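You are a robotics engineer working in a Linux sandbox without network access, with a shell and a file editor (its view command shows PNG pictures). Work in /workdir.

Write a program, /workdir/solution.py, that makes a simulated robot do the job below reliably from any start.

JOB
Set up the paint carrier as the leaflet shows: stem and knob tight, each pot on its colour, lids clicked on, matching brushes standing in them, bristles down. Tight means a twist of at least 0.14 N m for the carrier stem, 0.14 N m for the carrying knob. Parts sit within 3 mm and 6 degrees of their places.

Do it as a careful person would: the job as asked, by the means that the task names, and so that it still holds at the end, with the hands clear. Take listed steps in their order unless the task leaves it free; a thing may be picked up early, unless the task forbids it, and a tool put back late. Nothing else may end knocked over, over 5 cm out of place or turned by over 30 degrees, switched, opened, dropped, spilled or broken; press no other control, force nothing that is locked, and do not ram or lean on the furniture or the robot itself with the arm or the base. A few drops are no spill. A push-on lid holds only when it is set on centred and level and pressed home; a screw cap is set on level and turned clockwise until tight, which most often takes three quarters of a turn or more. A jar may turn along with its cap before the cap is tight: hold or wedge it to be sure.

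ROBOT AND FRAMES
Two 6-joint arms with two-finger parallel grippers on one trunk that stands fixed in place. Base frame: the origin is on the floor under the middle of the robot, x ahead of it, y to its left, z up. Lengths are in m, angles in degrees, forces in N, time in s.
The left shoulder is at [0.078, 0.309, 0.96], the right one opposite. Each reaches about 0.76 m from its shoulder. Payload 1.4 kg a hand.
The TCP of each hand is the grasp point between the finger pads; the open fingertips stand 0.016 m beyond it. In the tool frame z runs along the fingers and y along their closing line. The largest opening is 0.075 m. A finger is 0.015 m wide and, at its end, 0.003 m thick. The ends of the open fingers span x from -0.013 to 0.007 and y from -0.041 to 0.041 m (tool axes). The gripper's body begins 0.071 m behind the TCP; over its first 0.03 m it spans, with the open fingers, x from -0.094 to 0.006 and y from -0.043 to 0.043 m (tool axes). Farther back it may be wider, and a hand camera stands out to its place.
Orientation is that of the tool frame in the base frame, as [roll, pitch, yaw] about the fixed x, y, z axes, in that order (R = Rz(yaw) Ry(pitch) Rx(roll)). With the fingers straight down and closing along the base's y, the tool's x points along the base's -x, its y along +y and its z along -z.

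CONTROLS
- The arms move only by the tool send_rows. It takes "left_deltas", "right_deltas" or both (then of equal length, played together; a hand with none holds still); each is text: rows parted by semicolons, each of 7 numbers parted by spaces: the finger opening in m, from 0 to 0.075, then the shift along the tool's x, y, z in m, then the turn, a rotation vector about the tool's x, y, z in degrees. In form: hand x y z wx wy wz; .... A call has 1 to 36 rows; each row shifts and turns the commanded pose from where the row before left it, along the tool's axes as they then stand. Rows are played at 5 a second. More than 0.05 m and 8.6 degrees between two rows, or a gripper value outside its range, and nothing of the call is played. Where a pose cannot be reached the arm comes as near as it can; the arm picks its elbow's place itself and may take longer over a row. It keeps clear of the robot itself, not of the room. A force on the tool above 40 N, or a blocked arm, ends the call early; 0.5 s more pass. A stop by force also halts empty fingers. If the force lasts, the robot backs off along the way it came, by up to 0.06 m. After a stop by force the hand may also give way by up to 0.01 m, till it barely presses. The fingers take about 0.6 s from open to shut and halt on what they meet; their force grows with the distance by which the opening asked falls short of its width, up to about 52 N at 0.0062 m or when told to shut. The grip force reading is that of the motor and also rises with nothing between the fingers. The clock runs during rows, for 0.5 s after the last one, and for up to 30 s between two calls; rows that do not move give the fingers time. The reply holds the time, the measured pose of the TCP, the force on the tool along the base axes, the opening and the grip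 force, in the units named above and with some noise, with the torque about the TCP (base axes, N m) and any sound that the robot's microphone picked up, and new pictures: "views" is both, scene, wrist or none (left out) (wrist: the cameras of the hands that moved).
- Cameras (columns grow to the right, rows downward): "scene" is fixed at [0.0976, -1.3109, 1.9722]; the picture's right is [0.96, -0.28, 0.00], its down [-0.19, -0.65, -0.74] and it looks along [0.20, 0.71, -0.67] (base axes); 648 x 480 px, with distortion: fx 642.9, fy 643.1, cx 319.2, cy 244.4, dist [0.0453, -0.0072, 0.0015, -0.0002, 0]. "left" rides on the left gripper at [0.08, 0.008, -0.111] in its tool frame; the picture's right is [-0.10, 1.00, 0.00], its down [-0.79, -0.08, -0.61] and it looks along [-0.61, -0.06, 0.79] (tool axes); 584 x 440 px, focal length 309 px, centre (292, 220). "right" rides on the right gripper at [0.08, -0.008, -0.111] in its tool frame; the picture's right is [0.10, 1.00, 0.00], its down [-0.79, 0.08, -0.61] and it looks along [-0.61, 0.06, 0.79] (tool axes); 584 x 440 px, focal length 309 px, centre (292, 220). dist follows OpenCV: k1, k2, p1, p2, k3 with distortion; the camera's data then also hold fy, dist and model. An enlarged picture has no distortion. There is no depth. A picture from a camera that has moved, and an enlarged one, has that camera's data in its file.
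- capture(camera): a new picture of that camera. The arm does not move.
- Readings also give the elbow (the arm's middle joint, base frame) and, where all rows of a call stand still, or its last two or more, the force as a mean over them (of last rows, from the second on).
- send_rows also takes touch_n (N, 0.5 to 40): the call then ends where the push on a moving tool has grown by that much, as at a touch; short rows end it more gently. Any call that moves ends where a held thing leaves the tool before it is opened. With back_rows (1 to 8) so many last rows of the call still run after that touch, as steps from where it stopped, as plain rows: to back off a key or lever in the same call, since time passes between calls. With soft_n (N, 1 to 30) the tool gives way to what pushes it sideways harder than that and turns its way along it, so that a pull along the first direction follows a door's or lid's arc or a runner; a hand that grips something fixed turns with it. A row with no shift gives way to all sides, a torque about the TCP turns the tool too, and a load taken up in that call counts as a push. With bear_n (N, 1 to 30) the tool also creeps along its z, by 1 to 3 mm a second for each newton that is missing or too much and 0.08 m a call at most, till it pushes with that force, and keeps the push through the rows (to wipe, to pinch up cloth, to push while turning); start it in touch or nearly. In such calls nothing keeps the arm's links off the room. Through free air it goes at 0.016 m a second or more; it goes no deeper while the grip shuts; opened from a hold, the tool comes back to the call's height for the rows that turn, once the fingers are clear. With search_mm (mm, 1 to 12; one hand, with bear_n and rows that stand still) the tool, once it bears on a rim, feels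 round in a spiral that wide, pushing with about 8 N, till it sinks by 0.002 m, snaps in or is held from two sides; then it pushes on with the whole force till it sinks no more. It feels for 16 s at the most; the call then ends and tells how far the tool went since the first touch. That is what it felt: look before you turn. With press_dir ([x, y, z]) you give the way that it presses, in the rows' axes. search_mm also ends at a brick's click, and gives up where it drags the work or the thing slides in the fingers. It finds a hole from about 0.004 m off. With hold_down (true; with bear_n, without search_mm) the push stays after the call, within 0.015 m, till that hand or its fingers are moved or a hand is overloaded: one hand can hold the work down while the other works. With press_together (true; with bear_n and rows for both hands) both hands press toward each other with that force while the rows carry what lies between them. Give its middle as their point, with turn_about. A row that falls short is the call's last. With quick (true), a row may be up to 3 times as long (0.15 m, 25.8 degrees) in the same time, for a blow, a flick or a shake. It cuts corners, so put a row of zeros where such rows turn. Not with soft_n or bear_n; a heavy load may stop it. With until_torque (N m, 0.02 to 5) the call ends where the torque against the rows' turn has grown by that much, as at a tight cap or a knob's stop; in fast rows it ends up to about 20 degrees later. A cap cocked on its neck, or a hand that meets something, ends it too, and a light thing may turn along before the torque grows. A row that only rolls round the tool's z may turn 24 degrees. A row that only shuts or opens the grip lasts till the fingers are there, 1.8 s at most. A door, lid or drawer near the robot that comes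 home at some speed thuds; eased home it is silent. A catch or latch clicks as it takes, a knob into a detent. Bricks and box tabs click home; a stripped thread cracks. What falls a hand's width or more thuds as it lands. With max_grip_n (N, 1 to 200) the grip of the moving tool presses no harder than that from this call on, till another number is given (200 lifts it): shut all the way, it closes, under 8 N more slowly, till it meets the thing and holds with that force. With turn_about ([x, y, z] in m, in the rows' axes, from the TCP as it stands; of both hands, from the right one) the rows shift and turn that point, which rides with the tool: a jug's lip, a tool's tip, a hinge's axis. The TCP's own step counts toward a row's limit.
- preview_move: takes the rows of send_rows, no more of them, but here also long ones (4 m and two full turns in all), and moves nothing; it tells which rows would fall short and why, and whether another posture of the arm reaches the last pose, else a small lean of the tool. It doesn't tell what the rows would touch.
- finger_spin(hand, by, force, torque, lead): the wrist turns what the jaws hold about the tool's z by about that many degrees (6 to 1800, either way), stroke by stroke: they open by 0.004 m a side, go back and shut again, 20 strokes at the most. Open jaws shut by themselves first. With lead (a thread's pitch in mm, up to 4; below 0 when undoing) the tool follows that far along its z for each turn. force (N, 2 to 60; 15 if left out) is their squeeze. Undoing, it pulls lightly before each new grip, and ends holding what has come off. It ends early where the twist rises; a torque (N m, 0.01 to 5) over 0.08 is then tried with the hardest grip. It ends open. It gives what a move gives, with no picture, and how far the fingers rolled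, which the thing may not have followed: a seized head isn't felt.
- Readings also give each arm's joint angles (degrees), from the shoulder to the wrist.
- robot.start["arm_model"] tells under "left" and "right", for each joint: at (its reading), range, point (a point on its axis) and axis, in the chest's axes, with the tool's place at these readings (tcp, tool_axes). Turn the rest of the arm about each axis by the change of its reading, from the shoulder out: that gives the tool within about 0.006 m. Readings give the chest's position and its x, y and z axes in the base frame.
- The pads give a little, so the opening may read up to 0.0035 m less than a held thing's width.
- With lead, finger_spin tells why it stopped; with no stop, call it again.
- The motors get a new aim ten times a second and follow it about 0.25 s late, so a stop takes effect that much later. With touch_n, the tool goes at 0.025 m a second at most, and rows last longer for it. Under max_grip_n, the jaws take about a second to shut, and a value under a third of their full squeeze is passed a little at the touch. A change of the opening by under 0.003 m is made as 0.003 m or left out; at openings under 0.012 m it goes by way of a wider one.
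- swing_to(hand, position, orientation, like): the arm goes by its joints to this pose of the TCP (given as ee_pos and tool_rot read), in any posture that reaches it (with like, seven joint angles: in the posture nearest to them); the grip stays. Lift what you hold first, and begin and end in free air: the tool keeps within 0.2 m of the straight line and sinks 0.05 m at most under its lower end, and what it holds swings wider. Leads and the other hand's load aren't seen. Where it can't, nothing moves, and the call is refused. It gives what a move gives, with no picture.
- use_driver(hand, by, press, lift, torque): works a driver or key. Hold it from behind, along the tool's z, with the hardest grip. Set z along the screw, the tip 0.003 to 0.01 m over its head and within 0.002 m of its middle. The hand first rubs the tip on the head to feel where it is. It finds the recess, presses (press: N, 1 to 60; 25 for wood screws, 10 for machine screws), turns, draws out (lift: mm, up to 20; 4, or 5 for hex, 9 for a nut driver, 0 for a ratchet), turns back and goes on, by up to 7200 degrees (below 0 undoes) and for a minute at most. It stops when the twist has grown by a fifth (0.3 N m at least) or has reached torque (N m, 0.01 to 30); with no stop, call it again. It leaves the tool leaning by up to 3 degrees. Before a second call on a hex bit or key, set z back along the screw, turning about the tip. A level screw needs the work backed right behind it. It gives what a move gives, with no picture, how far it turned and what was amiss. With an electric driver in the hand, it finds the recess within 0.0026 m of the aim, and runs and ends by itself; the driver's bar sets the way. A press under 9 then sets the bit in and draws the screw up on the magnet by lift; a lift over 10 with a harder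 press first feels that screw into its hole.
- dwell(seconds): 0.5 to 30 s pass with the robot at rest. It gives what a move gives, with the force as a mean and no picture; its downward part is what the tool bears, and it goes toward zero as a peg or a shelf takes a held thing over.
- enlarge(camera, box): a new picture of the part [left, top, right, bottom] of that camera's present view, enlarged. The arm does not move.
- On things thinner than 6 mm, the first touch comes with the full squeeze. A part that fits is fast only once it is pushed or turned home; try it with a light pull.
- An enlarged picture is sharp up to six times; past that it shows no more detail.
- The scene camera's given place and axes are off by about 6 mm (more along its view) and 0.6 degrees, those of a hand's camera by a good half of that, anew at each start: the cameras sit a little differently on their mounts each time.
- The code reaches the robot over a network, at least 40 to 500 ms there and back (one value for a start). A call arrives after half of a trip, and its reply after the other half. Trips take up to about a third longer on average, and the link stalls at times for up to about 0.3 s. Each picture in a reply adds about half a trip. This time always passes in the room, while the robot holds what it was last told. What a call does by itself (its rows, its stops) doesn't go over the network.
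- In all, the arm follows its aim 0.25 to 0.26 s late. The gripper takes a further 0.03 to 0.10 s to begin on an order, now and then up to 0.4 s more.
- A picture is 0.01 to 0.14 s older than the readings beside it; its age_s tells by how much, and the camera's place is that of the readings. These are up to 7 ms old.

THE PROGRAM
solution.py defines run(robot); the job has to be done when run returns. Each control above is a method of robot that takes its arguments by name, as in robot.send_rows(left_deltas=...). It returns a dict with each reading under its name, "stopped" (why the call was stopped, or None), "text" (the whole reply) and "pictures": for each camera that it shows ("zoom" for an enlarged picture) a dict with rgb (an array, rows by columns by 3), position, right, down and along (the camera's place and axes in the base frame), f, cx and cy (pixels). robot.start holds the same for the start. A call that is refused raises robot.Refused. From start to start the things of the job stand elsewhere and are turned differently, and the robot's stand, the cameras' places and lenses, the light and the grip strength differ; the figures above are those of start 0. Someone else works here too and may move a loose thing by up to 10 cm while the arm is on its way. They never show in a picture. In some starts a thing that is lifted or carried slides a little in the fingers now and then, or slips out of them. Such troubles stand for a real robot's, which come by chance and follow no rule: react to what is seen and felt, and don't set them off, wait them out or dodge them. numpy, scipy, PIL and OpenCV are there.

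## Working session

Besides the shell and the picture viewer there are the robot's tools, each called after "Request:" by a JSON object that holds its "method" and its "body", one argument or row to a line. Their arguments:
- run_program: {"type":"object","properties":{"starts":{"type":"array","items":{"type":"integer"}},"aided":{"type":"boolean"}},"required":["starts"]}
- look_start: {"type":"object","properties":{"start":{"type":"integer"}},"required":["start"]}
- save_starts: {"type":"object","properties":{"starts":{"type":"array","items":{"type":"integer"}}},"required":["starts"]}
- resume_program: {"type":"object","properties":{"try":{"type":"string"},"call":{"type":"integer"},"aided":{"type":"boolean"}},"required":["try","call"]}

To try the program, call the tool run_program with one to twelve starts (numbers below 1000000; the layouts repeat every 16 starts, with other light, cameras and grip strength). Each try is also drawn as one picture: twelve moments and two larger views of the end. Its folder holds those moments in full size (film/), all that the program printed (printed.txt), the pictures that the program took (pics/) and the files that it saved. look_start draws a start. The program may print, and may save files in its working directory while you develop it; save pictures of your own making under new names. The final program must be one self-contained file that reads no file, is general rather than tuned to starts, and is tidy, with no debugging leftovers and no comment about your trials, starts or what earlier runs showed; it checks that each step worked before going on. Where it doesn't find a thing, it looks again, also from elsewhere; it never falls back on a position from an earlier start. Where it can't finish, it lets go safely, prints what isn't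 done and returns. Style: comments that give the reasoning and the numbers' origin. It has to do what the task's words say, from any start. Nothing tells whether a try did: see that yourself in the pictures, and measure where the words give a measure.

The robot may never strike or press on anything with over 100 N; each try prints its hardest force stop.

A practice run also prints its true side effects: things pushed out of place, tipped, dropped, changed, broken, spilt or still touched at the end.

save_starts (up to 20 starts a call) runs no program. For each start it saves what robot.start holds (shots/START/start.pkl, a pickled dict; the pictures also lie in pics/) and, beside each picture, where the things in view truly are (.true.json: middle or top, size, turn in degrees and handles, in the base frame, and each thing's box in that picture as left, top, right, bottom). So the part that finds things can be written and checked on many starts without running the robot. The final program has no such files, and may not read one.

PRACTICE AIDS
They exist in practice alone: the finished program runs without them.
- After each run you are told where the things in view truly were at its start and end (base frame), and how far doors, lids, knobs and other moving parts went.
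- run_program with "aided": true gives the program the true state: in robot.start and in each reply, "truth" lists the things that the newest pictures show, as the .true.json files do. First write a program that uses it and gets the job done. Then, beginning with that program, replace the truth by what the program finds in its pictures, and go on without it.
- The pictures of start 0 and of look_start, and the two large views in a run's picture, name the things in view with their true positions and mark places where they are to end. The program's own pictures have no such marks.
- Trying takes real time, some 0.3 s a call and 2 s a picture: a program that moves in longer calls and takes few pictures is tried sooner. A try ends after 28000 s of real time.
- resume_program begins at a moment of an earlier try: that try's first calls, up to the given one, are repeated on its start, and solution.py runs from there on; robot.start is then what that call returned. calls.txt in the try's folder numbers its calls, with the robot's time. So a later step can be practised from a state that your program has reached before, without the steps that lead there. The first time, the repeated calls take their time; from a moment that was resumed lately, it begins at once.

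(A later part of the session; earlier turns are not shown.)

```bash
cd /workdir; cat dev/src/40_arm.py dev/src/50_paths.py dev/src/60_survey.py
```

```text
# ======================================================================================
# One arm: its readings, its true pose as the filter has it, its moves and its pictures.
# ======================================================================================

MOST_ROWS = 36
# Paces as (shift, turn) a row; the control allows 0.05 m and 8.6 degrees.
BRISK, STEADY, SLOW = (0.03, 6.5 * DEG), (0.01, 5 * DEG), (0.003, 3 * DEG)
SOFTEST, STIFFEST = 1000.0, 5000.0      # N/m: how the push grows as the command goes on past a touch
# Radians per N m.  The wrist joints give about 0.1; less is taken, so as never to overdo it.
WRIST_GIVE = np.array([0, 0, 0, 0.07, 0.07, 0.07])


class Setback(Exception):
    """A step did not work out; the message says what was seen or felt."""


class Stopped(Setback):
    """The robot ended a move early; the message has its reason."""


class Arm:
    def __init__(self, robot, side, world):
        self.robot, self.side, self.sign, self.world = robot, side, SIDES[side], world
        self.holding, self.latest, self.heard = None, None, ""
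        self.load_doubt = 0.0           # how far the held part may have slid since it was last seen
        self.casts = []
        self.slack = np.zeros(6)        # side of the gear play that each joint rests on, -1 to 1
        self.take_readings(robot.start)
        self.aim = self.read            # the commanded joint angles
        self.grip = WIDE_OPEN           # the commanded opening
        shot = robot.start["pictures"][side]
        self.focal = shot["f"]
        self.nominal_mount = inverse(forward(self.sign, self.read)) @ camera_pose(shot)

    def take_readings(self, reply):
        pose = shift(reply[self.side + "_ee_pos"])
        pose[:3, :3] = Rotation.from_euler("xyz", reply[self.side + "_tool_rot"], degrees=True).as_matrix()
        self.read = joints_for(self.sign, pose)
        self.weight = weight_torques(self.sign, self.read)
        self.opening = reply[self.side + "_opening"]
        self.force = np.array(reply.get(self.side + "_mean force", reply[self.side + "_contact_force"]))
        self.torque = np.array(reply[self.side + "_torque"])

    # ---- from readings to the truth; errors may be a stack of the filter's unknowns -------

    def joint_errors(self, errors):
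        out = errors[..., ZERO] + errors[..., PLAY] * (PLAY_BY_WEIGHT * np.tanh(self.weight / 0.1)
                                                       - PLAY_BY_TRAVEL * self.slack)
        out[..., 1:5] += errors[..., SAG] * self.weight[1:5]
        return out

    def foot(self, errors):
        """Carries the base frame of this arm's readings into the world."""
        at = shoulder(self.sign)
        return nudge(shift(at - USUAL_TABLE_HEIGHT * UP), errors[..., FOOT]) @ shift(-at)

    def pose_at(self, joints, errors=None):
        """The tool's true pose when the joints read like this."""
        errors = self.world.errors[self.side] if errors is None else errors
        pose = self.foot(errors) @ forward(self.sign, joints + self.joint_errors(errors))
        return pose @ nudge(np.eye(4), errors[..., LEFTOVER])

    def joints_at(self, pose):
        """What the joints read when the tool truly is at this pose."""
        errors = self.world.errors[self.side]
        own = inverse(self.foot(errors)) @ pose @ inverse(nudge(np.eye(4), errors[LEFTOVER]))
        return joints_for(self.sign, own) - self.joint_errors(errors)

    def tool(self):
        return self.pose_at(self.read)

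    def mount(self, errors=None):
        errors = self.world.errors[self.side] if errors is None else errors
        return nudge(self.nominal_mount, errors[..., MOUNT])

    def camera(self, errors=None):
        return self.pose_at(self.read, errors) @ self.mount(errors)

    def load_pose(self):
        return self.camera() @ self.holding.pose

    def hold(self):
        """The tool's pose in the frame of the part that it holds."""
        return inverse(self.mount() @ self.holding.pose)

    def links(self, joints):
        centres, radii = link_balls(self.sign, joints)
        return apply(self.foot(self.world.errors[self.side]), centres), radii

    def body(self, frame=np.eye(4)):
        """The whole arm as a rough solid, for the other arm to keep away from."""
        centres, radii = self.links(self.read)
        hand = apply(self.tool(), np.array([[-0.01, 0, -0.02], [-0.045, 0, -0.09], [0.05, 0, -0.12]]))
        return Balls(apply(inverse(frame), np.r_[centres, hand]), np.r_[radii, 0.06, 0.08, 0.06] + 0.01)

    # ---- moves -----------------------------------------------------------------------

    def play(self, path=(), rest=0, **options):
        """Command these joint angles, one a row, then rest for some rows.  Gives the reply."""
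        path = [self.aim, *path]
        path += path[-1:] * rest
        for first in range(0, len(path) - 1, MOST_ROWS):
            reply = self.send(np.array(path[first:first + MOST_ROWS + 1]), options)
            if reply["stopped"]:
                break
        return reply

    def send(self, path, options):
        poses = forward(self.sign, path)
        steps = difference(inverse(poses[:-1]) @ poses[1:], np.eye(4))
        rows = "; ".join(" ".join(f"{value:.6f}" for value in (self.grip, *step[3:], *step[:3] / DEG))
                         for step in steps)
        before = self.read
        try:
            reply = self.robot.send_rows(**{self.side + "_deltas": rows}, **options)
        except self.robot.Refused as refusal:
            raise Setback(f"a move was refused: {refusal}") from None
        self.heard += str(reply.get("heard", ""))
        for arm in self.world.arms:
            arm.take_readings(reply)
        for step in np.diff(path, axis=0) + (self.read - before - path[-1] + path[0]) / len(steps):
            self.slack = np.clip(self.slack + step / PLAY_BY_TRAVEL.max(), -1, 1)
        self.aim = path[-1]
        fell_short = any("out of reach" in key for key in reply)
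        if fell_short or reply["stopped"]:
            self.aim = self.read
        elif "bear_n" in options:
            # The robot has crept down by itself; the push tells how deep the command now lies.
            sunk = poses[-1, 2, 3] - forward(self.sign, self.read)[2, 3] + 2 * self.force[2] / (SOFTEST + STIFFEST)
            self.aim = joints_for(self.sign, raised(poses[-1], -sunk))
        if reply["stopped"]:
            raise Stopped(reply["stopped"])
        if fell_short and np.ptp(path, axis=0).any():
            raise Setback(f"the {self.side} arm could not reach a pose")
        return reply

    def follow(self, path, pace, rest=0, **options):
        """Command a dense path of joint angles at a pace, with a gentle start and end."""
        steps = difference(forward(self.sign, path[1:]), forward(self.sign, path[:-1]))
        effort = np.max([length(steps[:, 3:]) / pace[0], length(steps[:, :3]) / pace[1],
                         np.abs(np.diff(path, axis=0)).max(axis=1) / (1.5 * pace[1])], axis=0)
        along = np.r_[0, np.cumsum(effort + 1e-9)]
        count = np.arange(int(np.ceil(min(along[-1] + 2, 3 * along[-1]))))
        stations = np.cumsum(np.minimum(np.minimum(count, count[::-1]) + 1, 3))
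        stations = stations * along[-1] / stations[-1]
        rows = np.column_stack([np.interp(stations, along, column) for column in path.T])
        return self.play(rows, rest, **options)

    def glide(self, goal, pace=STEADY, rest=0, **options):
        """Take the command to a pose on a straight line."""
        start = self.pose_at(self.aim)
        path = self.joints_at(nudge(start, np.linspace(0, 1, 12)[:, None] * difference(goal, start)))
        if joint_room(path).min() < min(joint_room(self.aim), 0) - 0.1 * DEG:
            raise Setback(f"a straight move lies outside the {self.side} arm's range")
        return self.follow(path, pace, rest, **options)

    def correct(self, goal, pace=STEADY, rest=0, **options):
        """Move the command by what the tool still lacks to a pose, which takes out the trailing."""
        return self.glide(nudge(self.pose_at(self.aim), difference(goal, self.tool())), pace, rest, **options)

    def settle(self, goal, within):
        """Correct till the tool is this near to a pose sideways, and twice that in height.
        The soft joints overshoot a small step, so each step is 0.6 of what is lacking."""
        for _ in range(6):
            lack = difference(goal, self.tool())
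            if max(length(lack[3:5]), abs(lack[5]) / 2) < within and length(lack[:3]) < 1 * DEG:
                break
            if length(lack[3:]) > 0.005 or length(lack[:3]) > 3 * DEG:
                self.correct(goal, rest=1)
            else:
                self.play([self.joints_at(nudge(self.pose_at(self.aim), 0.6 * lack))], rest=2)

    def set_fingers(self, opening, **options):
        self.grip = float(np.clip(opening, 0, WIDE_OPEN))
        self.play(rest=1, **options)

    # ---- pictures --------------------------------------------------------------------

    def pictures(self, close_up=None):
        """A picture, and an enlarged one of the part of it that shows the points close_up."""
        shots = [self.robot.capture(camera=self.side)["pictures"][self.side]]
        # A camera keeps its cast, and its first pictures, of the base, show much bare table.
        if len(self.casts) < 12:
            self.casts.append(colour_cast(shots[0]["rgb"]))
        white = np.median(self.casts, axis=0) * np.percentile(shots[0]["rgb"][..., 1], 75)
        settings = white, inverse(self.mount()), self.opening
        whole = Picture(shots[0], *settings)
        if close_up is not None:
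            pixels = whole.project(apply(inverse(self.camera()), close_up))
            size = np.array(whole.label.shape[::-1])
            low, high = np.clip([pixels.min(axis=0) - 14, pixels.max(axis=0) + 14], 0, size).astype(int)
            if 0.05 < ((high - low) / size).min() and ((high - low) / size).max() < 0.7:
                reply = self.robot.enlarge(camera=self.side, box=[*low.tolist(), *high.tolist()])
                return [whole, Picture(reply["pictures"]["zoom"], *settings)]
        return [whole]

    def look(self, close_up=None):
        """Take pictures and learn from them.  Gives the parts that they confirm."""
        self.latest = self.pictures(close_up)
        return self.world.observe(self, self.latest)


def camera_pose(shot):
    pose = shift(shot["position"])
    pose[:3, :3] = Rotation.from_matrix(np.c_[shot["right"], shot["down"], shot["along"]]).as_matrix()
    return pose


# ======================================================================================
# Ways through the room.
# ======================================================================================

SAFE_GAP = 0.02         # in travel the tool trails its command and cuts corners by up to 0.01 m
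JOINT_SPARE = 4 * DEG   # kept free at each joint's end, for corrections
OVER_THE_KIT = 0.14     # no loose part is taller than the stem, 0.10 m
NEARLY_SHUT = 0.015     # the fingers hide least of the picture like this
RELAXED = np.array([5, 95, 60]) * DEG   # joints 2 to 4 with the hand high and away from the shoulder


class Obstacles:
    """All that one arm has to keep clear of, as things stand."""

    def __init__(self, arm, without=()):
        self.arm = arm
        self.solids = arm.world.solids(without) + arm.world.fixtures
        self.solids += [other.body() for other in arm.world.arms if other is not arm and other not in without]

    def gaps(self, joints, opening, loaded=False):
        """For each row of joint angles: the least gap to anything, and apart from that, the
        gap between the ground and the fingertips or their load."""
        arm = self.arm
        balls = hand_balls(arm.sign, opening)
        if loaded and arm.holding is not None:
            balls = np.r_[balls, arm.holding.balls(arm.mount() @ arm.holding.pose)]
        hand = apply(arm.pose_at(joints), balls[:, :3])
        links, link_radii = arm.links(joints)
        centres, radii = np.concatenate([hand, links], axis=1), np.r_[balls[:, 3], link_radii]
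        ground, tips = centres[..., 2] - radii - arm.world.ground.height(centres), radii < 0.004
        gaps = [solid.distance(centres) - radii for solid in self.solids] + [ground[:, ~tips]]
        # By its readings, the robot stops a hand this near to its shoulder, its bar or the mast.
        as_read = apply(forward(arm.sign, joints), balls[:, :3])
        gaps += [length((as_read - shoulder(arm.sign))[..., :2]) - balls[:, 3] - 0.075,
                 Box(BAR_POSE, BAR_SIZE).distance(as_read) - balls[:, 3] - 0.013, as_read[..., 0] - 0.06]
        return np.min([gap.min(axis=1) for gap in gaps], axis=0), ground[:, tips].min(axis=1)


def ladder(arm, joints):
    """Postures that rise from this one by a centimetre each.  Where the reach ends, the wrist is
    drawn in, mostly by leaning the hand, so that the fingers stay over their spot."""
    pose = arm.pose_at(joints)
    inward = unit((shoulder(arm.sign) - place_of(pose)) * [1, 1, 0])
    draw_in = np.r_[np.cross(UP, inward) * 0.5 * DEG, inward * 0.4 * MM]
    rungs, draws = [joints], 0
    while len(rungs) < 21 and draws < 5 * len(rungs):
        rung = arm.joints_at(nudge(raised(pose, 0.01 * len(rungs)), draws * draw_in))
        if joint_room(rung) > min(JOINT_SPARE, joint_room(joints)) - 0.5 * DEG:
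            rungs.append(rung)
        else:
            draws += 1
    return np.array(rungs)


def route(arm, goal, opening):
    """A dense path to these joint angles: straight up, across in joint space, straight down.
    The lowest clear one is taken; where there is none, the crossing bows toward a relaxed arm."""
    obstacles = Obstacles(arm)
    ladders = [ladder(arm, arm.aim), ladder(arm, goal)]
    rung_gaps = [np.minimum(*obstacles.gaps(rungs, opening, loaded=True)) for rungs in ladders]
    best, best_lack = None, np.inf
    choices = itertools.product(*([n for n in (0, 2, 4, 7, 10, 13, 16, 20) if n < len(rungs) - 1]
                                  + [len(rungs) - 1] for rungs in ladders))
    for bow, (up, down) in itertools.product((0.0, 0.4, 0.8), sorted(choices, key=length)):
        ends = np.array([ladders[0][up], ladders[1][down]])
        detour = bow * np.r_[0, RELAXED - ends.mean(axis=0)[1:4], 0, 0]
        share = np.linspace(0, 1, 2 + int(np.max(np.ptp(ends, axis=0) + 3 * np.abs(detour)) / (2 * DEG)))
        across = ends[0] + np.outer(share, ends[1] - ends[0]) + np.outer(np.sin(np.pi * share), detour)
        # Close to its ends, a way cannot be clearer than they are.
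        spots = place_of(arm.pose_at(across))
        lack, wanted = 0.0, SAFE_GAP
        for gaps, count, spot in zip(rung_gaps, (up, down), spots[[0, -1]]):
            lack = max(lack, min(0.7 * gaps[0] - 0.001, gaps[0], SAFE_GAP) - gaps[:count + 1].min())
            wanted = np.minimum(wanted, max(0.8 * gaps[0], 0.004) + 0.25 * length(spots - spot))
        gaps = np.minimum(*obstacles.gaps(across, opening, loaded=True))
        lack = max(lack, np.max(wanted - gaps))
        if lack < best_lack and lack < SAFE_GAP / 2 and gaps.min() > 0.002:
            best, best_lack = np.r_[ladders[0][:up], across, ladders[1][:down][::-1]], lack
            if lack <= 0:
                break
    return best


def rise(arm, height):
    rungs = ladder(arm, arm.aim)[:1 + max(round(height / 0.01), 0)]
    if len(rungs) > 1:
        arm.follow(rungs, STEADY)


def travel(arm, goal, opening=NEARLY_SHUT):
    """Go to a tool pose through free air.  Empty fingers first rise gently from whatever stands
    between them, and go to the opening on the way."""
    if arm.holding is None:
        gaps = [Obstacles(arm).gaps(ladder(arm, arm.aim), width)[0] for width in (arm.opening, opening, 0.0)]
        rise(arm, 0.01 * np.argmax(np.min(gaps, axis=0) > 0.008))
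        arm.grip = opening
    joints = arm.joints_at(goal)
    path = route(arm, joints, max(arm.opening, arm.grip)) if joint_room(joints) > 0 else None
    if path is None:
        raise Setback(f"no clear way for the {arm.side} arm")
    arm.follow(path, BRISK)


def rest_pose(arm):
    """Beside its own shoulder and 0.25 m over the table: clear of the work and the other arm."""
    return tool_pose([0.24, 0.50 * arm.sign, 0.25], 45 * DEG * arm.sign, 10 * DEG)


def park(arm):
    if length(place_of(arm.tool()) - place_of(rest_pose(arm))) > 0.05:
        travel(arm, rest_pose(arm))


def take_over(arm):
    """Only one arm at a time is out over the table."""
    for other in arm.world.arms:
        if other is not arm:
            park(other)


def viewpoints(arm, spot):
    """Tool poses that show a spot in the free upper part of the picture, the most natural
    first.  The fingertips stay over whatever has not been seen yet."""
    grid = np.array(list(itertools.product((0.24, 0.3, 0.37, 0.45), range(-75, 76, 25),
                                           range(-30, 46, 15), (-25, 0, 25))))
    distance, (yaw, lean, roll) = grid[:, 0], grid[:, 1:].T * DEG
    sight = unit(np.array([-0.33, 0.0, 0.94]))
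    poses = (shift(spot) @ turn("z", heading(spot - shoulder(arm.sign)) + yaw) @ turn("x", roll)
             @ turn("y", np.pi - lean) @ shift(-distance[:, None] * sight - place_of(arm.mount())))
    order = np.argsort(4 * np.abs(distance - 0.3) + np.abs(yaw) + np.abs(lean) + 2 * np.abs(roll))
    poses = poses[order][joint_room(arm.joints_at(poses[order])) > 2 * JOINT_SPARE]
    if len(poses) == 0:
        return poses
    things, ground = Obstacles(arm).gaps(arm.joints_at(poses), NEARLY_SHUT, loaded=True)
    return poses[(things > 1.5 * SAFE_GAP) & (ground > OVER_THE_KIT)]


# ======================================================================================
# Finding things.
# ======================================================================================

# Spots whose views cover all of the table that the left arm can reach; the right arm's mirror them.
SWEEP = np.array([[0.42, 0.0, 0], [0.27, 0.0, 0], [0.27, 0.25, 0], [0.27, 0.5, 0], [0.42, 0.55, 0],
                  [0.44, 0.27, 0], [0.62, 0.45, 0], [0.64, 0.2, 0], [0.56, -0.04, 0]])
# The kit is laid out on both sides of the base; spots for the left side, from the base.
BESIDE_BASE = np.array([[-0.08, 0.22, 0], [-0.08, 0.40, 0], [0.05, 0.42, 0], [0.05, 0.22, 0],
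                        [0.19, 0.24, 0], [0.20, 0.42, 0]])


def go_to_view(arm, spot, attempt=0):
    """Take the camera over a spot; each further attempt is from another side.  False if it cannot."""
    take_over(arm)
    poses = viewpoints(arm, spot)
    if len(poses):
        for pose in poses[spread_out(arm.joints_at(poses), attempt + 3)[attempt:]]:
            if route(arm, arm.joints_at(pose), arm.opening) is not None:
                travel(arm, pose)
                return True
    return False


def look_at(arm, spot, attempt=0):
    return arm.look() if go_to_view(arm, spot, attempt) else []


def spread_out(joints, count):
    """Indices of postures that differ as much as they can, beginning with the first."""
    chosen = [0]
    while len(chosen) < count:
        chosen.append(int(np.argmax(cdist(joints, joints[chosen]).min(axis=1))))
    return chosen


def nearest_arm(world, spot):
    return min(world.arms, key=lambda arm: length((spot - shoulder(arm.sign))[:2]))


def calibrate(arm):
    """Look at the base with very different wrist postures, which sorts out the joints' errors."""
    base = arm.world.base
    spots = list(SWEEP * [1, arm.sign, 1]) if base.pose is None else [place_of(base.pose)]
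    if not any(base in look_at(arm, spot, attempt) for attempt in range(3) for spot in spots):
        raise Setback(f"the {arm.side} camera does not find the carrier's base")
    spot = base.middle(base.pose)
    poses = viewpoints(arm, spot)
    # The leaflet stands behind the base and is not mapped yet.
    poses = poses[place_of(poses)[:, 0] < spot[0] + 0.02]
    waiting = list(poses[spread_out(arm.joints_at(poses), 7)[1:]]) if len(poses) else []
    while waiting:
        waiting.sort(key=lambda pose: -length(arm.joints_at(pose) - arm.read))
        travel(arm, waiting.pop())
        arm.look()


def leaflet_views(arm):
    """Three pictures across the base, from places 0.08 m apart and clear of the shoulder."""
    views, centre = [], place_of(arm.world.base.pose)
    for aside, height in ((0.14, 0.22), (0.20, 0.27), (0.26, 0.22)):
        spot = np.array([max(centre[0] - 0.04, 0.36), centre[1] + aside * arm.sign, height])
        pose = tool_pose(spot, heading(centre + [0.3, 0, 0] - spot), 50 * DEG)
        if joint_room(arm.joints_at(pose)) > JOINT_SPARE and route(arm, arm.joints_at(pose), 0) is not None:
            travel(arm, pose)
            arm.look()
            views.append((arm.latest[0], arm.camera()))
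    return views


def survey(world):
    """Calibrate both arms, then map the leaflet, the parts, the trays and the brush rests."""
    views = []
    for arm in world.arms:
        calibrate(arm)
        views += leaflet_views(arm)
    points = printed_points(views)
    behind = points - place_of(world.base.pose)
    leaflet = sheet_through(points[(behind[:, 0] > 0.05) & (length(behind) < 0.6) & (points[:, 2] > 0.012)])
    world.fixtures[1:] = [leaflet] if leaflet else []

    world.sought.update(world.parts)
    for arm in reversed(world.arms):
        for spot in place_of(world.base.pose) + BESIDE_BASE * [1, arm.sign, 1]:
            if go_to_view(arm, spot):
                arm.look()
                world.ground.add(arm.latest[0], arm.camera(), world.solids() + world.fixtures)
    for attempt, arm, spot in itertools.product(range(2), world.arms, SWEEP):
        if any(part.state == "lost" for part in world.parts):
            look_at(arm, spot * [1, arm.sign, 1], attempt)
    found = [part for part in world.parts if part.state == "loose"]
    world.ground.finish(np.vstack([part.skin(part.pose) for part in found]))
    for part in found:
        world.ground_part(part)
    for brush in world.brushes:
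        if brush in found and brush.middle(brush.pose)[2] > TRAY_FLOOR + brush.radius + 0.003:
            along = shift(place_of(brush.pose) * [1, 1, 0]) @ turn("z", heading(brush.pose[:3, 2]))
            world.fixtures += [Box(along @ shift([station, 0, 0]), REST_SIZE) for station in REST_STATIONS]
    world.surveyed = True
```

```bash
cd /workdir; cat dev/src/62_strays.py dev/src/65_check.py dev/src/70_grips.py
```

```text
# ======================================================================================
# Finding a part again.  One that has slipped from the hand or been knocked may lie anyhow
# and on anything, so its axis is sought in all directions and checked from several sides.
# ======================================================================================

class Sighting:
    """One part in an arm's latest pictures."""

    def __init__(self, arm, part):
        self.world, self.part, self.pictures, self.camera = arm.world, part, arm.latest, arm.camera()
        members = [(part, np.eye(4))]
        self.outline = StrayOutline(members, arm.world.outline(arm, members).in_the_way)

    def evidence(self, match):
        """The contour points that speak for a match, less 1.5 for each that does not.  A pot's
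        ends have the same outline, but its bottom is evenly lit and its mouth is not."""
        points = match.count * (2.5 * match.support - 1.5)
        if self.part.kind == "pot" and unit(place_of(match.pose)) @ match.pose[:3, 2] > 0.25:
            picture, ring = self.pictures[0], apply(match.pose, circle(0.017, 0, 36))
            ring = ring[picture.at(picture.free, picture.project(ring)) > 0]
            for solid in self.outline.in_the_way:
                ring = ring[~solid.hides(np.zeros(3), ring)]
            if len(ring) > 18:
                dark, light = np.percentile(picture.at(picture.grey(), picture.project(ring)), [15, 85])
                points += match.count * (1.0 if dark > 0.7 * light else -0.3)
        return points

    def seeds(self):
        """Pixels at which the part may be.  A lid has the table's colour and the stem the
        base's, so for these, blobs of brightness count too: their faces, holes and stud."""
        picture = self.pictures[0]
        blobs = list(patches(picture, self.part))
        if self.part.kind in ("lid", "stem"):
            blobs += cv2.MSER_create(4, 30, 6000).detectRegions(picture.grey())[0]
        pixels = np.reshape([blob.mean(axis=0) for blob in sorted(blobs, key=len, reverse=True)], (-1, 2))
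        nearby = cv2.blur(np.float32(picture.label == self.part.colour), (21, 21))
        pixels = pixels[(picture.at(picture.free, pixels) > 0) & (picture.at(nearby, pixels) > 0.2)]
        return pixels[~np.tril(cdist(pixels, pixels) < 10, -1).any(axis=1)]

    def spots(self):
        """The part's middle for each seed, if it rests on what lies behind that pixel."""
        world, part = self.world, self.part
        alike = world.fixtures[:2] + world.solids([other for other in world.parts if other.state == "lost"
                                                   or other in (part, world.base) or other.colour != part.colour])
        for ray in unit(self.pictures[0].rays(self.seeds())) @ self.camera[:3, :3].T:
            points = place_of(self.camera) + np.outer(np.arange(0.1, SIGHT, 0.004), ray)
            hits = points[np.min([points[:, 2]] + [solid.distance(points) for solid in world.others(part)], axis=0) < 0]
            if len(hits) and all(solid.distance(hits[:1])[0] > 0.003 for solid in alike):
                yield hits[0] - ray * (min(part.radius, part.height / 2) + 0.006)

    def suspects(self, spot):
        """The poses near a spot that suit this picture best.  The axes that are tried lie on a
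        golden-angle spiral, close enough to bring the part's ends within about 0.004 m."""
        part, into = self.part, inverse(self.camera)
        size = max(2 * part.radius, part.height)
        count = int((size / 0.006) ** 2)
        poses = (shift(spot) @ turn("z", 2.4 * np.arange(count)) @ turn("y", np.arccos(np.linspace(1, -1, count)))
                 @ shift(-part.height / 2 * UP))
        slid = [self.outline.slide(self.pictures[0], into @ pose, level_spread(size / 5)) for pose in poses]
        # The first and the last stand level, which is the likeliest.
        slid = slid[:1] + slid[-1:] + sorted(slid[1:-1], key=lambda item: -item[0])[:6]
        matches = [self.outline.fit(self.pictures, pose, doubt_about(part, pose, 0.007, 7 * DEG))
                   for agreement, pose in slid if agreement > 0.33]
        matches = sorted((match for match in matches if match and match.support > 0.6), key=self.evidence)
        return [self.camera @ match.pose for match in matches[-3:]]


def doubt_about(part, pose, distance, angle):
    """Covariance of a pose whose doubt is the same in all directions about the part's middle."""
    to_foot = lever(place_of(pose) - part.middle(pose))
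    return to_foot @ level_spread(distance, distance, angle, angle) @ to_foot.T


def cross_check(sightings, part, pose, doubt):
    """Fit a pose to the sightings, twice round, each narrowing the doubt that the others left.
    Gives the evidence for it, the number of sightings that bear it out, and the fitted pose."""
    spread = doubt_about(part, pose, doubt, doubt * DEG / MM)
    camera_doubt = level_spread(1.5 * MM, 1.5 * MM, 1 * DEG, 1 * DEG)
    matches = {}
    for sighting in 2 * sightings:
        camera = sighting.camera
        guess, own = inverse(camera) @ pose, into_axes(camera, spread)
        match = matches[sighting] = sighting.outline.fit(sighting.pictures, guess, own + camera_doubt)
        if match and match.support > 0.5:
            weight = match.information @ inverse(np.eye(6) + (own + camera_doubt) @ match.information)
            pose = camera @ nudge(guess, own @ np.linalg.solve(own + camera_doubt, difference(match.pose, guess)))
            spread = into_axes(inverse(camera), own - own @ weight @ own)
    return (sum(sighting.evidence(match) for sighting, match in matches.items() if match),
            sum(match.support > 0.7 and match.count > 20 for match in matches.values() if match), pose)


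def locate(sightings, near=None):
    """The part's pose that these sightings bear out best, or None."""
    world, part, found = sightings[0].world, sightings[0].part, []
    for first, sighting in enumerate(sightings):
        order = sightings[first:] + sightings[:first]
        found += [cross_check(order, part, pose, 0.01) for spot in sighting.spots() if near is None or length(spot - near) < 0.07
                  for pose in sighting.suspects(spot)]
    found = [(score, votes, pose) for score, votes, pose in found if score > 0 and votes >= min(2, len(sightings))
             and all(solid.distance(part.middle(pose)[None])[0] > 0.002 for solid in world.others(part))]
    if not found:
        return None
    best = max(found, key=lambda item: item[0])
    reverse = best[2] @ shift(part.height * UP) @ turn("x", np.pi)
    found = [best] + [cross_check(sightings, part, either, 0.004) for either in (best[2], reverse)]
    return max(found, key=lambda item: item[0])[2]


def sightings_of(world, parts, spot, radius):
    """Look closely at what lies within a radius of a spot, from four sides.  Gives a list of
    sightings for each part."""
    arm, found = nearest_arm(world, spot), [[] for _ in parts]
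    for attempt in range(4):
        if go_to_view(arm, spot, attempt):
            arm.play(rest=3)    # the soft arm swings on for about a second
            arm.look(spot + corners([-radius, -radius, 0], [radius, radius, 0]))
            for sightings, part in zip(found, parts):
                sightings.append(Sighting(arm, part))
    return found


def examine(world, part, spot):
    """Make out how the part lies near a spot.  False if it is not there."""
    world.lose(part, shift(spot - part.height / 2 * UP))
    sightings, = sightings_of(world, [part], spot, 0.015 + max(part.radius, part.height / 2))
    pose = locate(sightings, spot) if sightings else None
    trace("examine", str(part), spot, None if pose is None else (part.middle(pose) / MM, pose[:3, 2]))
    if pose is None:
        return False
    if in_place(world, part, pose):
        part.state, part.pose = "fitted", part.seat()
        part.fast |= HANDLING[part.kind].rest == 0
        return True
    # A knob that leans by less than 25 degrees rolls back on its flat; the others show their tilt well.
    upright = tilt_of(pose) < (25 if part.kind == "knob" else 4) * DEG
    if upright:
        pose = shift(part.middle(pose) - part.height / 2 * UP)
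    world.put(part, pose, level_spread(0.003, 0.002, 3 * DEG, 0.0 if upright else 3 * DEG))
    return True


def search(world, part):
    """Look for a part where it was last seen, round about there, then all over the table.
    Each search for it takes other viewpoints than the one before."""
    views, first = [], part.searches % 4
    part.searches += 1
    if part not in world.sought:
        part.state = "lost"
    if part.pose is not None:
        spot = part.middle(part.pose) * [1, 1, 0]
        views += [(nearest_arm(world, spot), spot, first + attempt) for attempt in range(3)]
        views += [(nearest_arm(world, spot), spot + offset, first) for offset in circle(0.12, 0, 4)]
    views += [(arm, spot, first) for arm in world.arms for spot in SWEEP * [1, arm.sign, 1]]
    for arm, spot, attempt in views:
        if not go_to_view(arm, spot, attempt):
            continue
        if part in arm.look():
            return
        pose = None if part is world.base else locate([Sighting(arm, part)])
        if pose is not None and examine(world, part, part.middle(pose)):
            return
    raise Setback(f"the {part} is nowhere to be seen")


def in_place(world, part, pose):
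    """Whether a part at this pose is at its seat within the 3 mm and 6 degrees of the job, less a
    degree for doubt.  Nothing can sit lower than its seat, though a brush seen end-on may seem to."""
    if part.kind == "lid" and part.well is None:
        return False
    found = inverse(world.seat_of(part)) @ pose
    offset = part.middle(found) - part.height / 2 * UP
    rest = 0.0 if part.fast else HANDLING[part.kind].rest
    return (length(offset[:2]) < 0.003 + rest / 2 and -0.008 < offset[2] < rest + 0.003
            and tilt_of(found) < (25 if part.kind == "knob" else 5) * DEG)


def gauge(arm, part):
    """Measure a fitted part against the base in the arm's latest picture.  True if it is in place."""
    world, camera = arm.world, arm.camera()
    guess = inverse(camera) @ world.pose_of(part)
    outline = world.outline(arm, [(part, np.eye(4))])
    points, _, _, shown = outline.points(arm.latest[0], guess)
    if len(points) < 20 or shown < 0.2:
        return False
    # Its mate holds each part on the axis; only a brush has room to lean.
    spread = level_spread(0.7 * MM, 3 * MM, 1 * DEG, (3 if part.kind == "brush" else 0.7) * DEG)
    match = outline.fit(arm.latest, guess, into_axes(camera, spread))
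    if match is None or match.support < 0.55:
        trace("gauge", str(part), "unseen", match and match.support)
        return False
    found = inverse(world.base.pose) @ camera @ match.pose
    trace("gauge", str(part), (place_of(found) - place_of(part.seat())) / MM, "%.1f" % (tilt_of(found) / DEG), "%.2f" % match.support)
    if not in_place(world, part, camera @ match.pose):
        return False
    if not part.fast:
        part.pose = raised(part.seat(), np.clip(found[2, 3] - part.seat()[2, 3], 0, HANDLING[part.kind].rest))
    return True


def confirm(world, parts, arm=None):
    """Make sure that these fitted parts are at their seats: in the latest picture of the arm, if
    one is given, else from several sides.  A part that is not counts as lost."""
    doubtful = [part for part in parts if arm is None or not gauge(arm, part)]
    for attempt, viewer in itertools.product(range(3), world.arms):
        if doubtful and world.base in look_at(viewer, world.base.middle(world.base.pose) + 0.04 * UP, attempt):
            doubtful = [part for part in doubtful if not gauge(viewer, part)]
    for part in doubtful:
        world.lose(part, world.pose_of(part))
    if doubtful:
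        raise Setback("not seen in place: " + ", ".join(map(str, doubtful)))


def inspect(world):
    """The last check.  The lids hide the pots, and vouch for them.  One picture does not show
    a lean toward the camera, so the brushes are measured from several sides at once."""
    confirm(world, [world.stem, world.knob] + world.lids)
    views = sightings_of(world, world.brushes, place_of(world.base.pose) + 0.1 * UP, WELL_CIRCLE + 0.02)
    for brush, sightings in zip(world.brushes, views):
        _, votes, pose = cross_check(sightings, brush, world.pose_of(brush), 0.004)
        trace("inspect", str(brush), votes, (brush.middle(pose) - brush.middle(world.pose_of(brush))) / MM, "%.1f" % (tilt_of(pose) / DEG))
        if votes < 2:
            confirm(world, [brush])
        elif not in_place(world, brush, pose):
            world.lose(brush, pose)
            raise Setback(f"the {brush} does not stand straight in its pot")
    world.inspected = True


# ======================================================================================
# Choosing grips.  The closing line always crosses the part's axis at a right angle, so a
# grip is a lean and a height, and the hand may stand at any angle round the axis.
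# ======================================================================================

class Handling:
    """How one kind of part is handled, in degrees, mm and N.

    grips: groups of (leans of the tool against the axis, heights of the pinch over the foot,
    tool z of the pinch, extra cost).  gap: left on each side by the open fingers.
    squeeze: grip force.  entry: how far over its seat the part first meets its mate.
    rest: how far over its seat it stays till it is screwed or pressed home."""

    def __init__(self, grips, gap, squeeze, entry, rest):
        self.leans, height, depth, self.costs = np.array([
            (lean * DEG, height * MM, depth * MM, cost)
            for leans, heights, depth, cost in grips for lean in leans for height in heights]).T
        self.grips = tool_pose(np.outer(height, UP), 0.0, self.leans) @ shift(-np.outer(depth, UP))
        self.gap, self.squeeze, self.entry, self.rest = gap * MM, squeeze, entry * MM, rest * MM


# An upright tool reaches only about 0.5 m, so grips lean forward.  A grip that leans by about 60
# degrees serves a lying part as well as a standing one, which stands up the brushes.  Between -50
# and -20 degrees the camera would see a brush end-on.  The sideways grips are for fallen parts.
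SIDEWAYS = [way * lean for way in (1, -1) for lean in (38, 50, 62, 75, 90, 110, 130, 142, 165)]
HANDLING = {
    "stem": Handling([((10, 20, 30, 40, 50), (70,), 4, 0), ((-10, *SIDEWAYS), (30, 64), 8, 3)],
                     gap=11, squeeze=35, entry=14, rest=4),
    "knob": Handling([((0, 10, 20, 30, 40), (16,), 6, 0), ((-25, -12, 50, 60), (16,), 6, 1),
                      (SIDEWAYS, (15,), 9, 3)], gap=10, squeeze=35, entry=14, rest=7),
    "pot": Handling([((15, 25, 35, 45), (38,), 4, 0), ((-15, 0, 55, 62), (38,), 4, 0.5),
                     (SIDEWAYS, (18, 36), 6, 3)], gap=7, squeeze=45, entry=16, rest=0),
    "lid": Handling([((0, 10, 20, 30, 40), (11,), 10, 0), ((-25, -12, 50), (11,), 10, 1),
                     (SIDEWAYS, (5, 11), 12, 3)], gap=6, squeeze=45, entry=13, rest=1.6),
    "brush": Handling([((-62, -55), (84,), 10, 0), ((-75, -65, -55, 45, 60, 75, 100, 125), (84, 105), 14, 4)],
                      gap=7, squeeze=25, entry=50, rest=0),
}
ROUND_THE_AXIS = turn("z", np.arange(0, 360, 10) * DEG)


def opening_for(part):
    return 2 * (part.radius + HANDLING[part.kind].gap)


def awkwardness(arm, obstacles, poses, opening, headroom):
    """A cost for working at each of these tool poses: near 0 for a relaxed arm with room
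    round the hand, infinite where the hand does not fit or cannot rise by headroom."""
    joints = arm.joints_at(poses)
    room = np.minimum(joint_room(joints), joint_room(arm.joints_at(raised(poses, headroom))))
    cost, within = np.full(room.shape, np.inf), room > JOINT_SPARE
    if within.any():
        things, ground = obstacles.gaps(joints[within], opening)
        terms = [np.maximum(0.014 - things, 0) / 0.004, np.maximum(0.002 - ground, 0) / 0.001,
                 np.maximum(16 * DEG - room[within], 0) / (8 * DEG),
                 (joints[within, 4] - np.pi / 2) / (60 * DEG), joints[within, 5] / (120 * DEG)]
        cost[within] = np.where((things > 0.002) & (ground > -0.001), np.sum(np.square(terms), axis=0), np.inf)
    return cost


def blind_share(arm, part, pose, tools):
    """The share of the part that stem and knob hide from the camera, for each tool pose."""
    world = arm.world
    if part in (world.stem, world.knob):
        return 0.0
    posts = [post.solids(world.seat_of(post))[0] for post in (world.stem, world.knob)]
    eyes = place_of(tools @ arm.mount()).reshape(-1, 3)
    hidden = [np.any([post.hides(point, eyes) for post in posts], axis=0) for point in part.skin(pose)[::5]]
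    return np.mean(hidden, axis=0).reshape(tools.shape[:-2])


def slant(tool):
    """The wrist joints are some forty times softer than the others, so the hand pushes along the
    line through them.  Gives that line's level part, as seen from the origin of the outer frame."""
    return unit(apply(tool, -WRIST_TO_TCP[None] - WRIST_LINK / 2 * UP)[..., 0, :]) * [1, 1, 0]


class Options:
    """For each grip, the best way for an arm to hold a part at a pose: its cost and tool pose.
    At its seat the part also has to be in view and, unless it is a brush, be pushed straight."""

    def __init__(self, arm, part, pose, grips=None, at_seat=False):
        grips = HANDLING[part.kind].grips if grips is None else grips
        entry = HANDLING[part.kind].entry if at_seat else 0.01
        poses = pose @ ROUND_THE_AXIS @ grips[:, None]
        self.round = awkwardness(arm, Obstacles(arm, [part] + arm.world.arms), poses, opening_for(part), entry + HOVER)
        # The hand comes straight down, so a sloping closing line takes the lower finger's gap away.
        slope = np.abs(poses[..., 2, 1])
        self.round += np.where(slope < 0.35, np.square(slope / 0.15), np.inf)
        if at_seat:
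            self.round += np.square(blind_share(arm, part, raised(pose, entry), raised(poses, entry)) / 0.25)
            self.round += np.square(length(slant(grips[:, None])) / 0.3) * (part.kind != "brush")
        self.cost, self.tool = self.round.min(axis=1), poses[np.arange(len(grips)), self.round.argmin(axis=1)]


def best_tool_pose(arm, part, pose, grip, at_seat=False):
    options = Options(arm, part, pose, grip[None], at_seat)
    if not np.isfinite(options.cost[0]):
        raise Setback(f"the {arm.side} hand has no room or reach for this grip on the {part}")
    return options.tool[0]


def free_spots(world, part, room, spacing):
    """Spots, so many map cells apart, with this much level room round them and clear of all else."""
    ground = world.ground
    spots = ground.points.reshape(*ground.SHAPE, 3)[::spacing, ::spacing].reshape(-1, 3).copy()
    spots[:, 2] = ground.height(spots)
    spots = spots[ground.even[ground.cell(spots)] > room + 0.005]
    for solid in world.solids([part]) + world.fixtures:
        spots = spots[solid.distance(spots + 0.01 * UP) > room + 0.02]
    return spots


def free_places(world, part, pose):
    """Poses in which a part, now at this pose, can be put down.  One grip turns it by a quarter
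    turn at most, so a part that is upside down has to be laid on its side on the way."""
    places = [] if part.kind == "brush" else list(shift(free_spots(world, part, part.radius, 8)))
    if part.kind == "brush" or tilt_of(pose) > 45 * DEG:
        # The fingertips may reach past a brush, so that is let go a little over the ground.
        middles = free_spots(world, part, max(part.radius, part.height / 2), 12) + max(part.radius, 0.011) * UP
        for yaw in np.arange(0, 360, 90) * DEG:
            places += list(shift(middles) @ turn("z", yaw) @ turn("y", np.pi / 2) @ shift(-part.height / 2 * UP))
    return places
```

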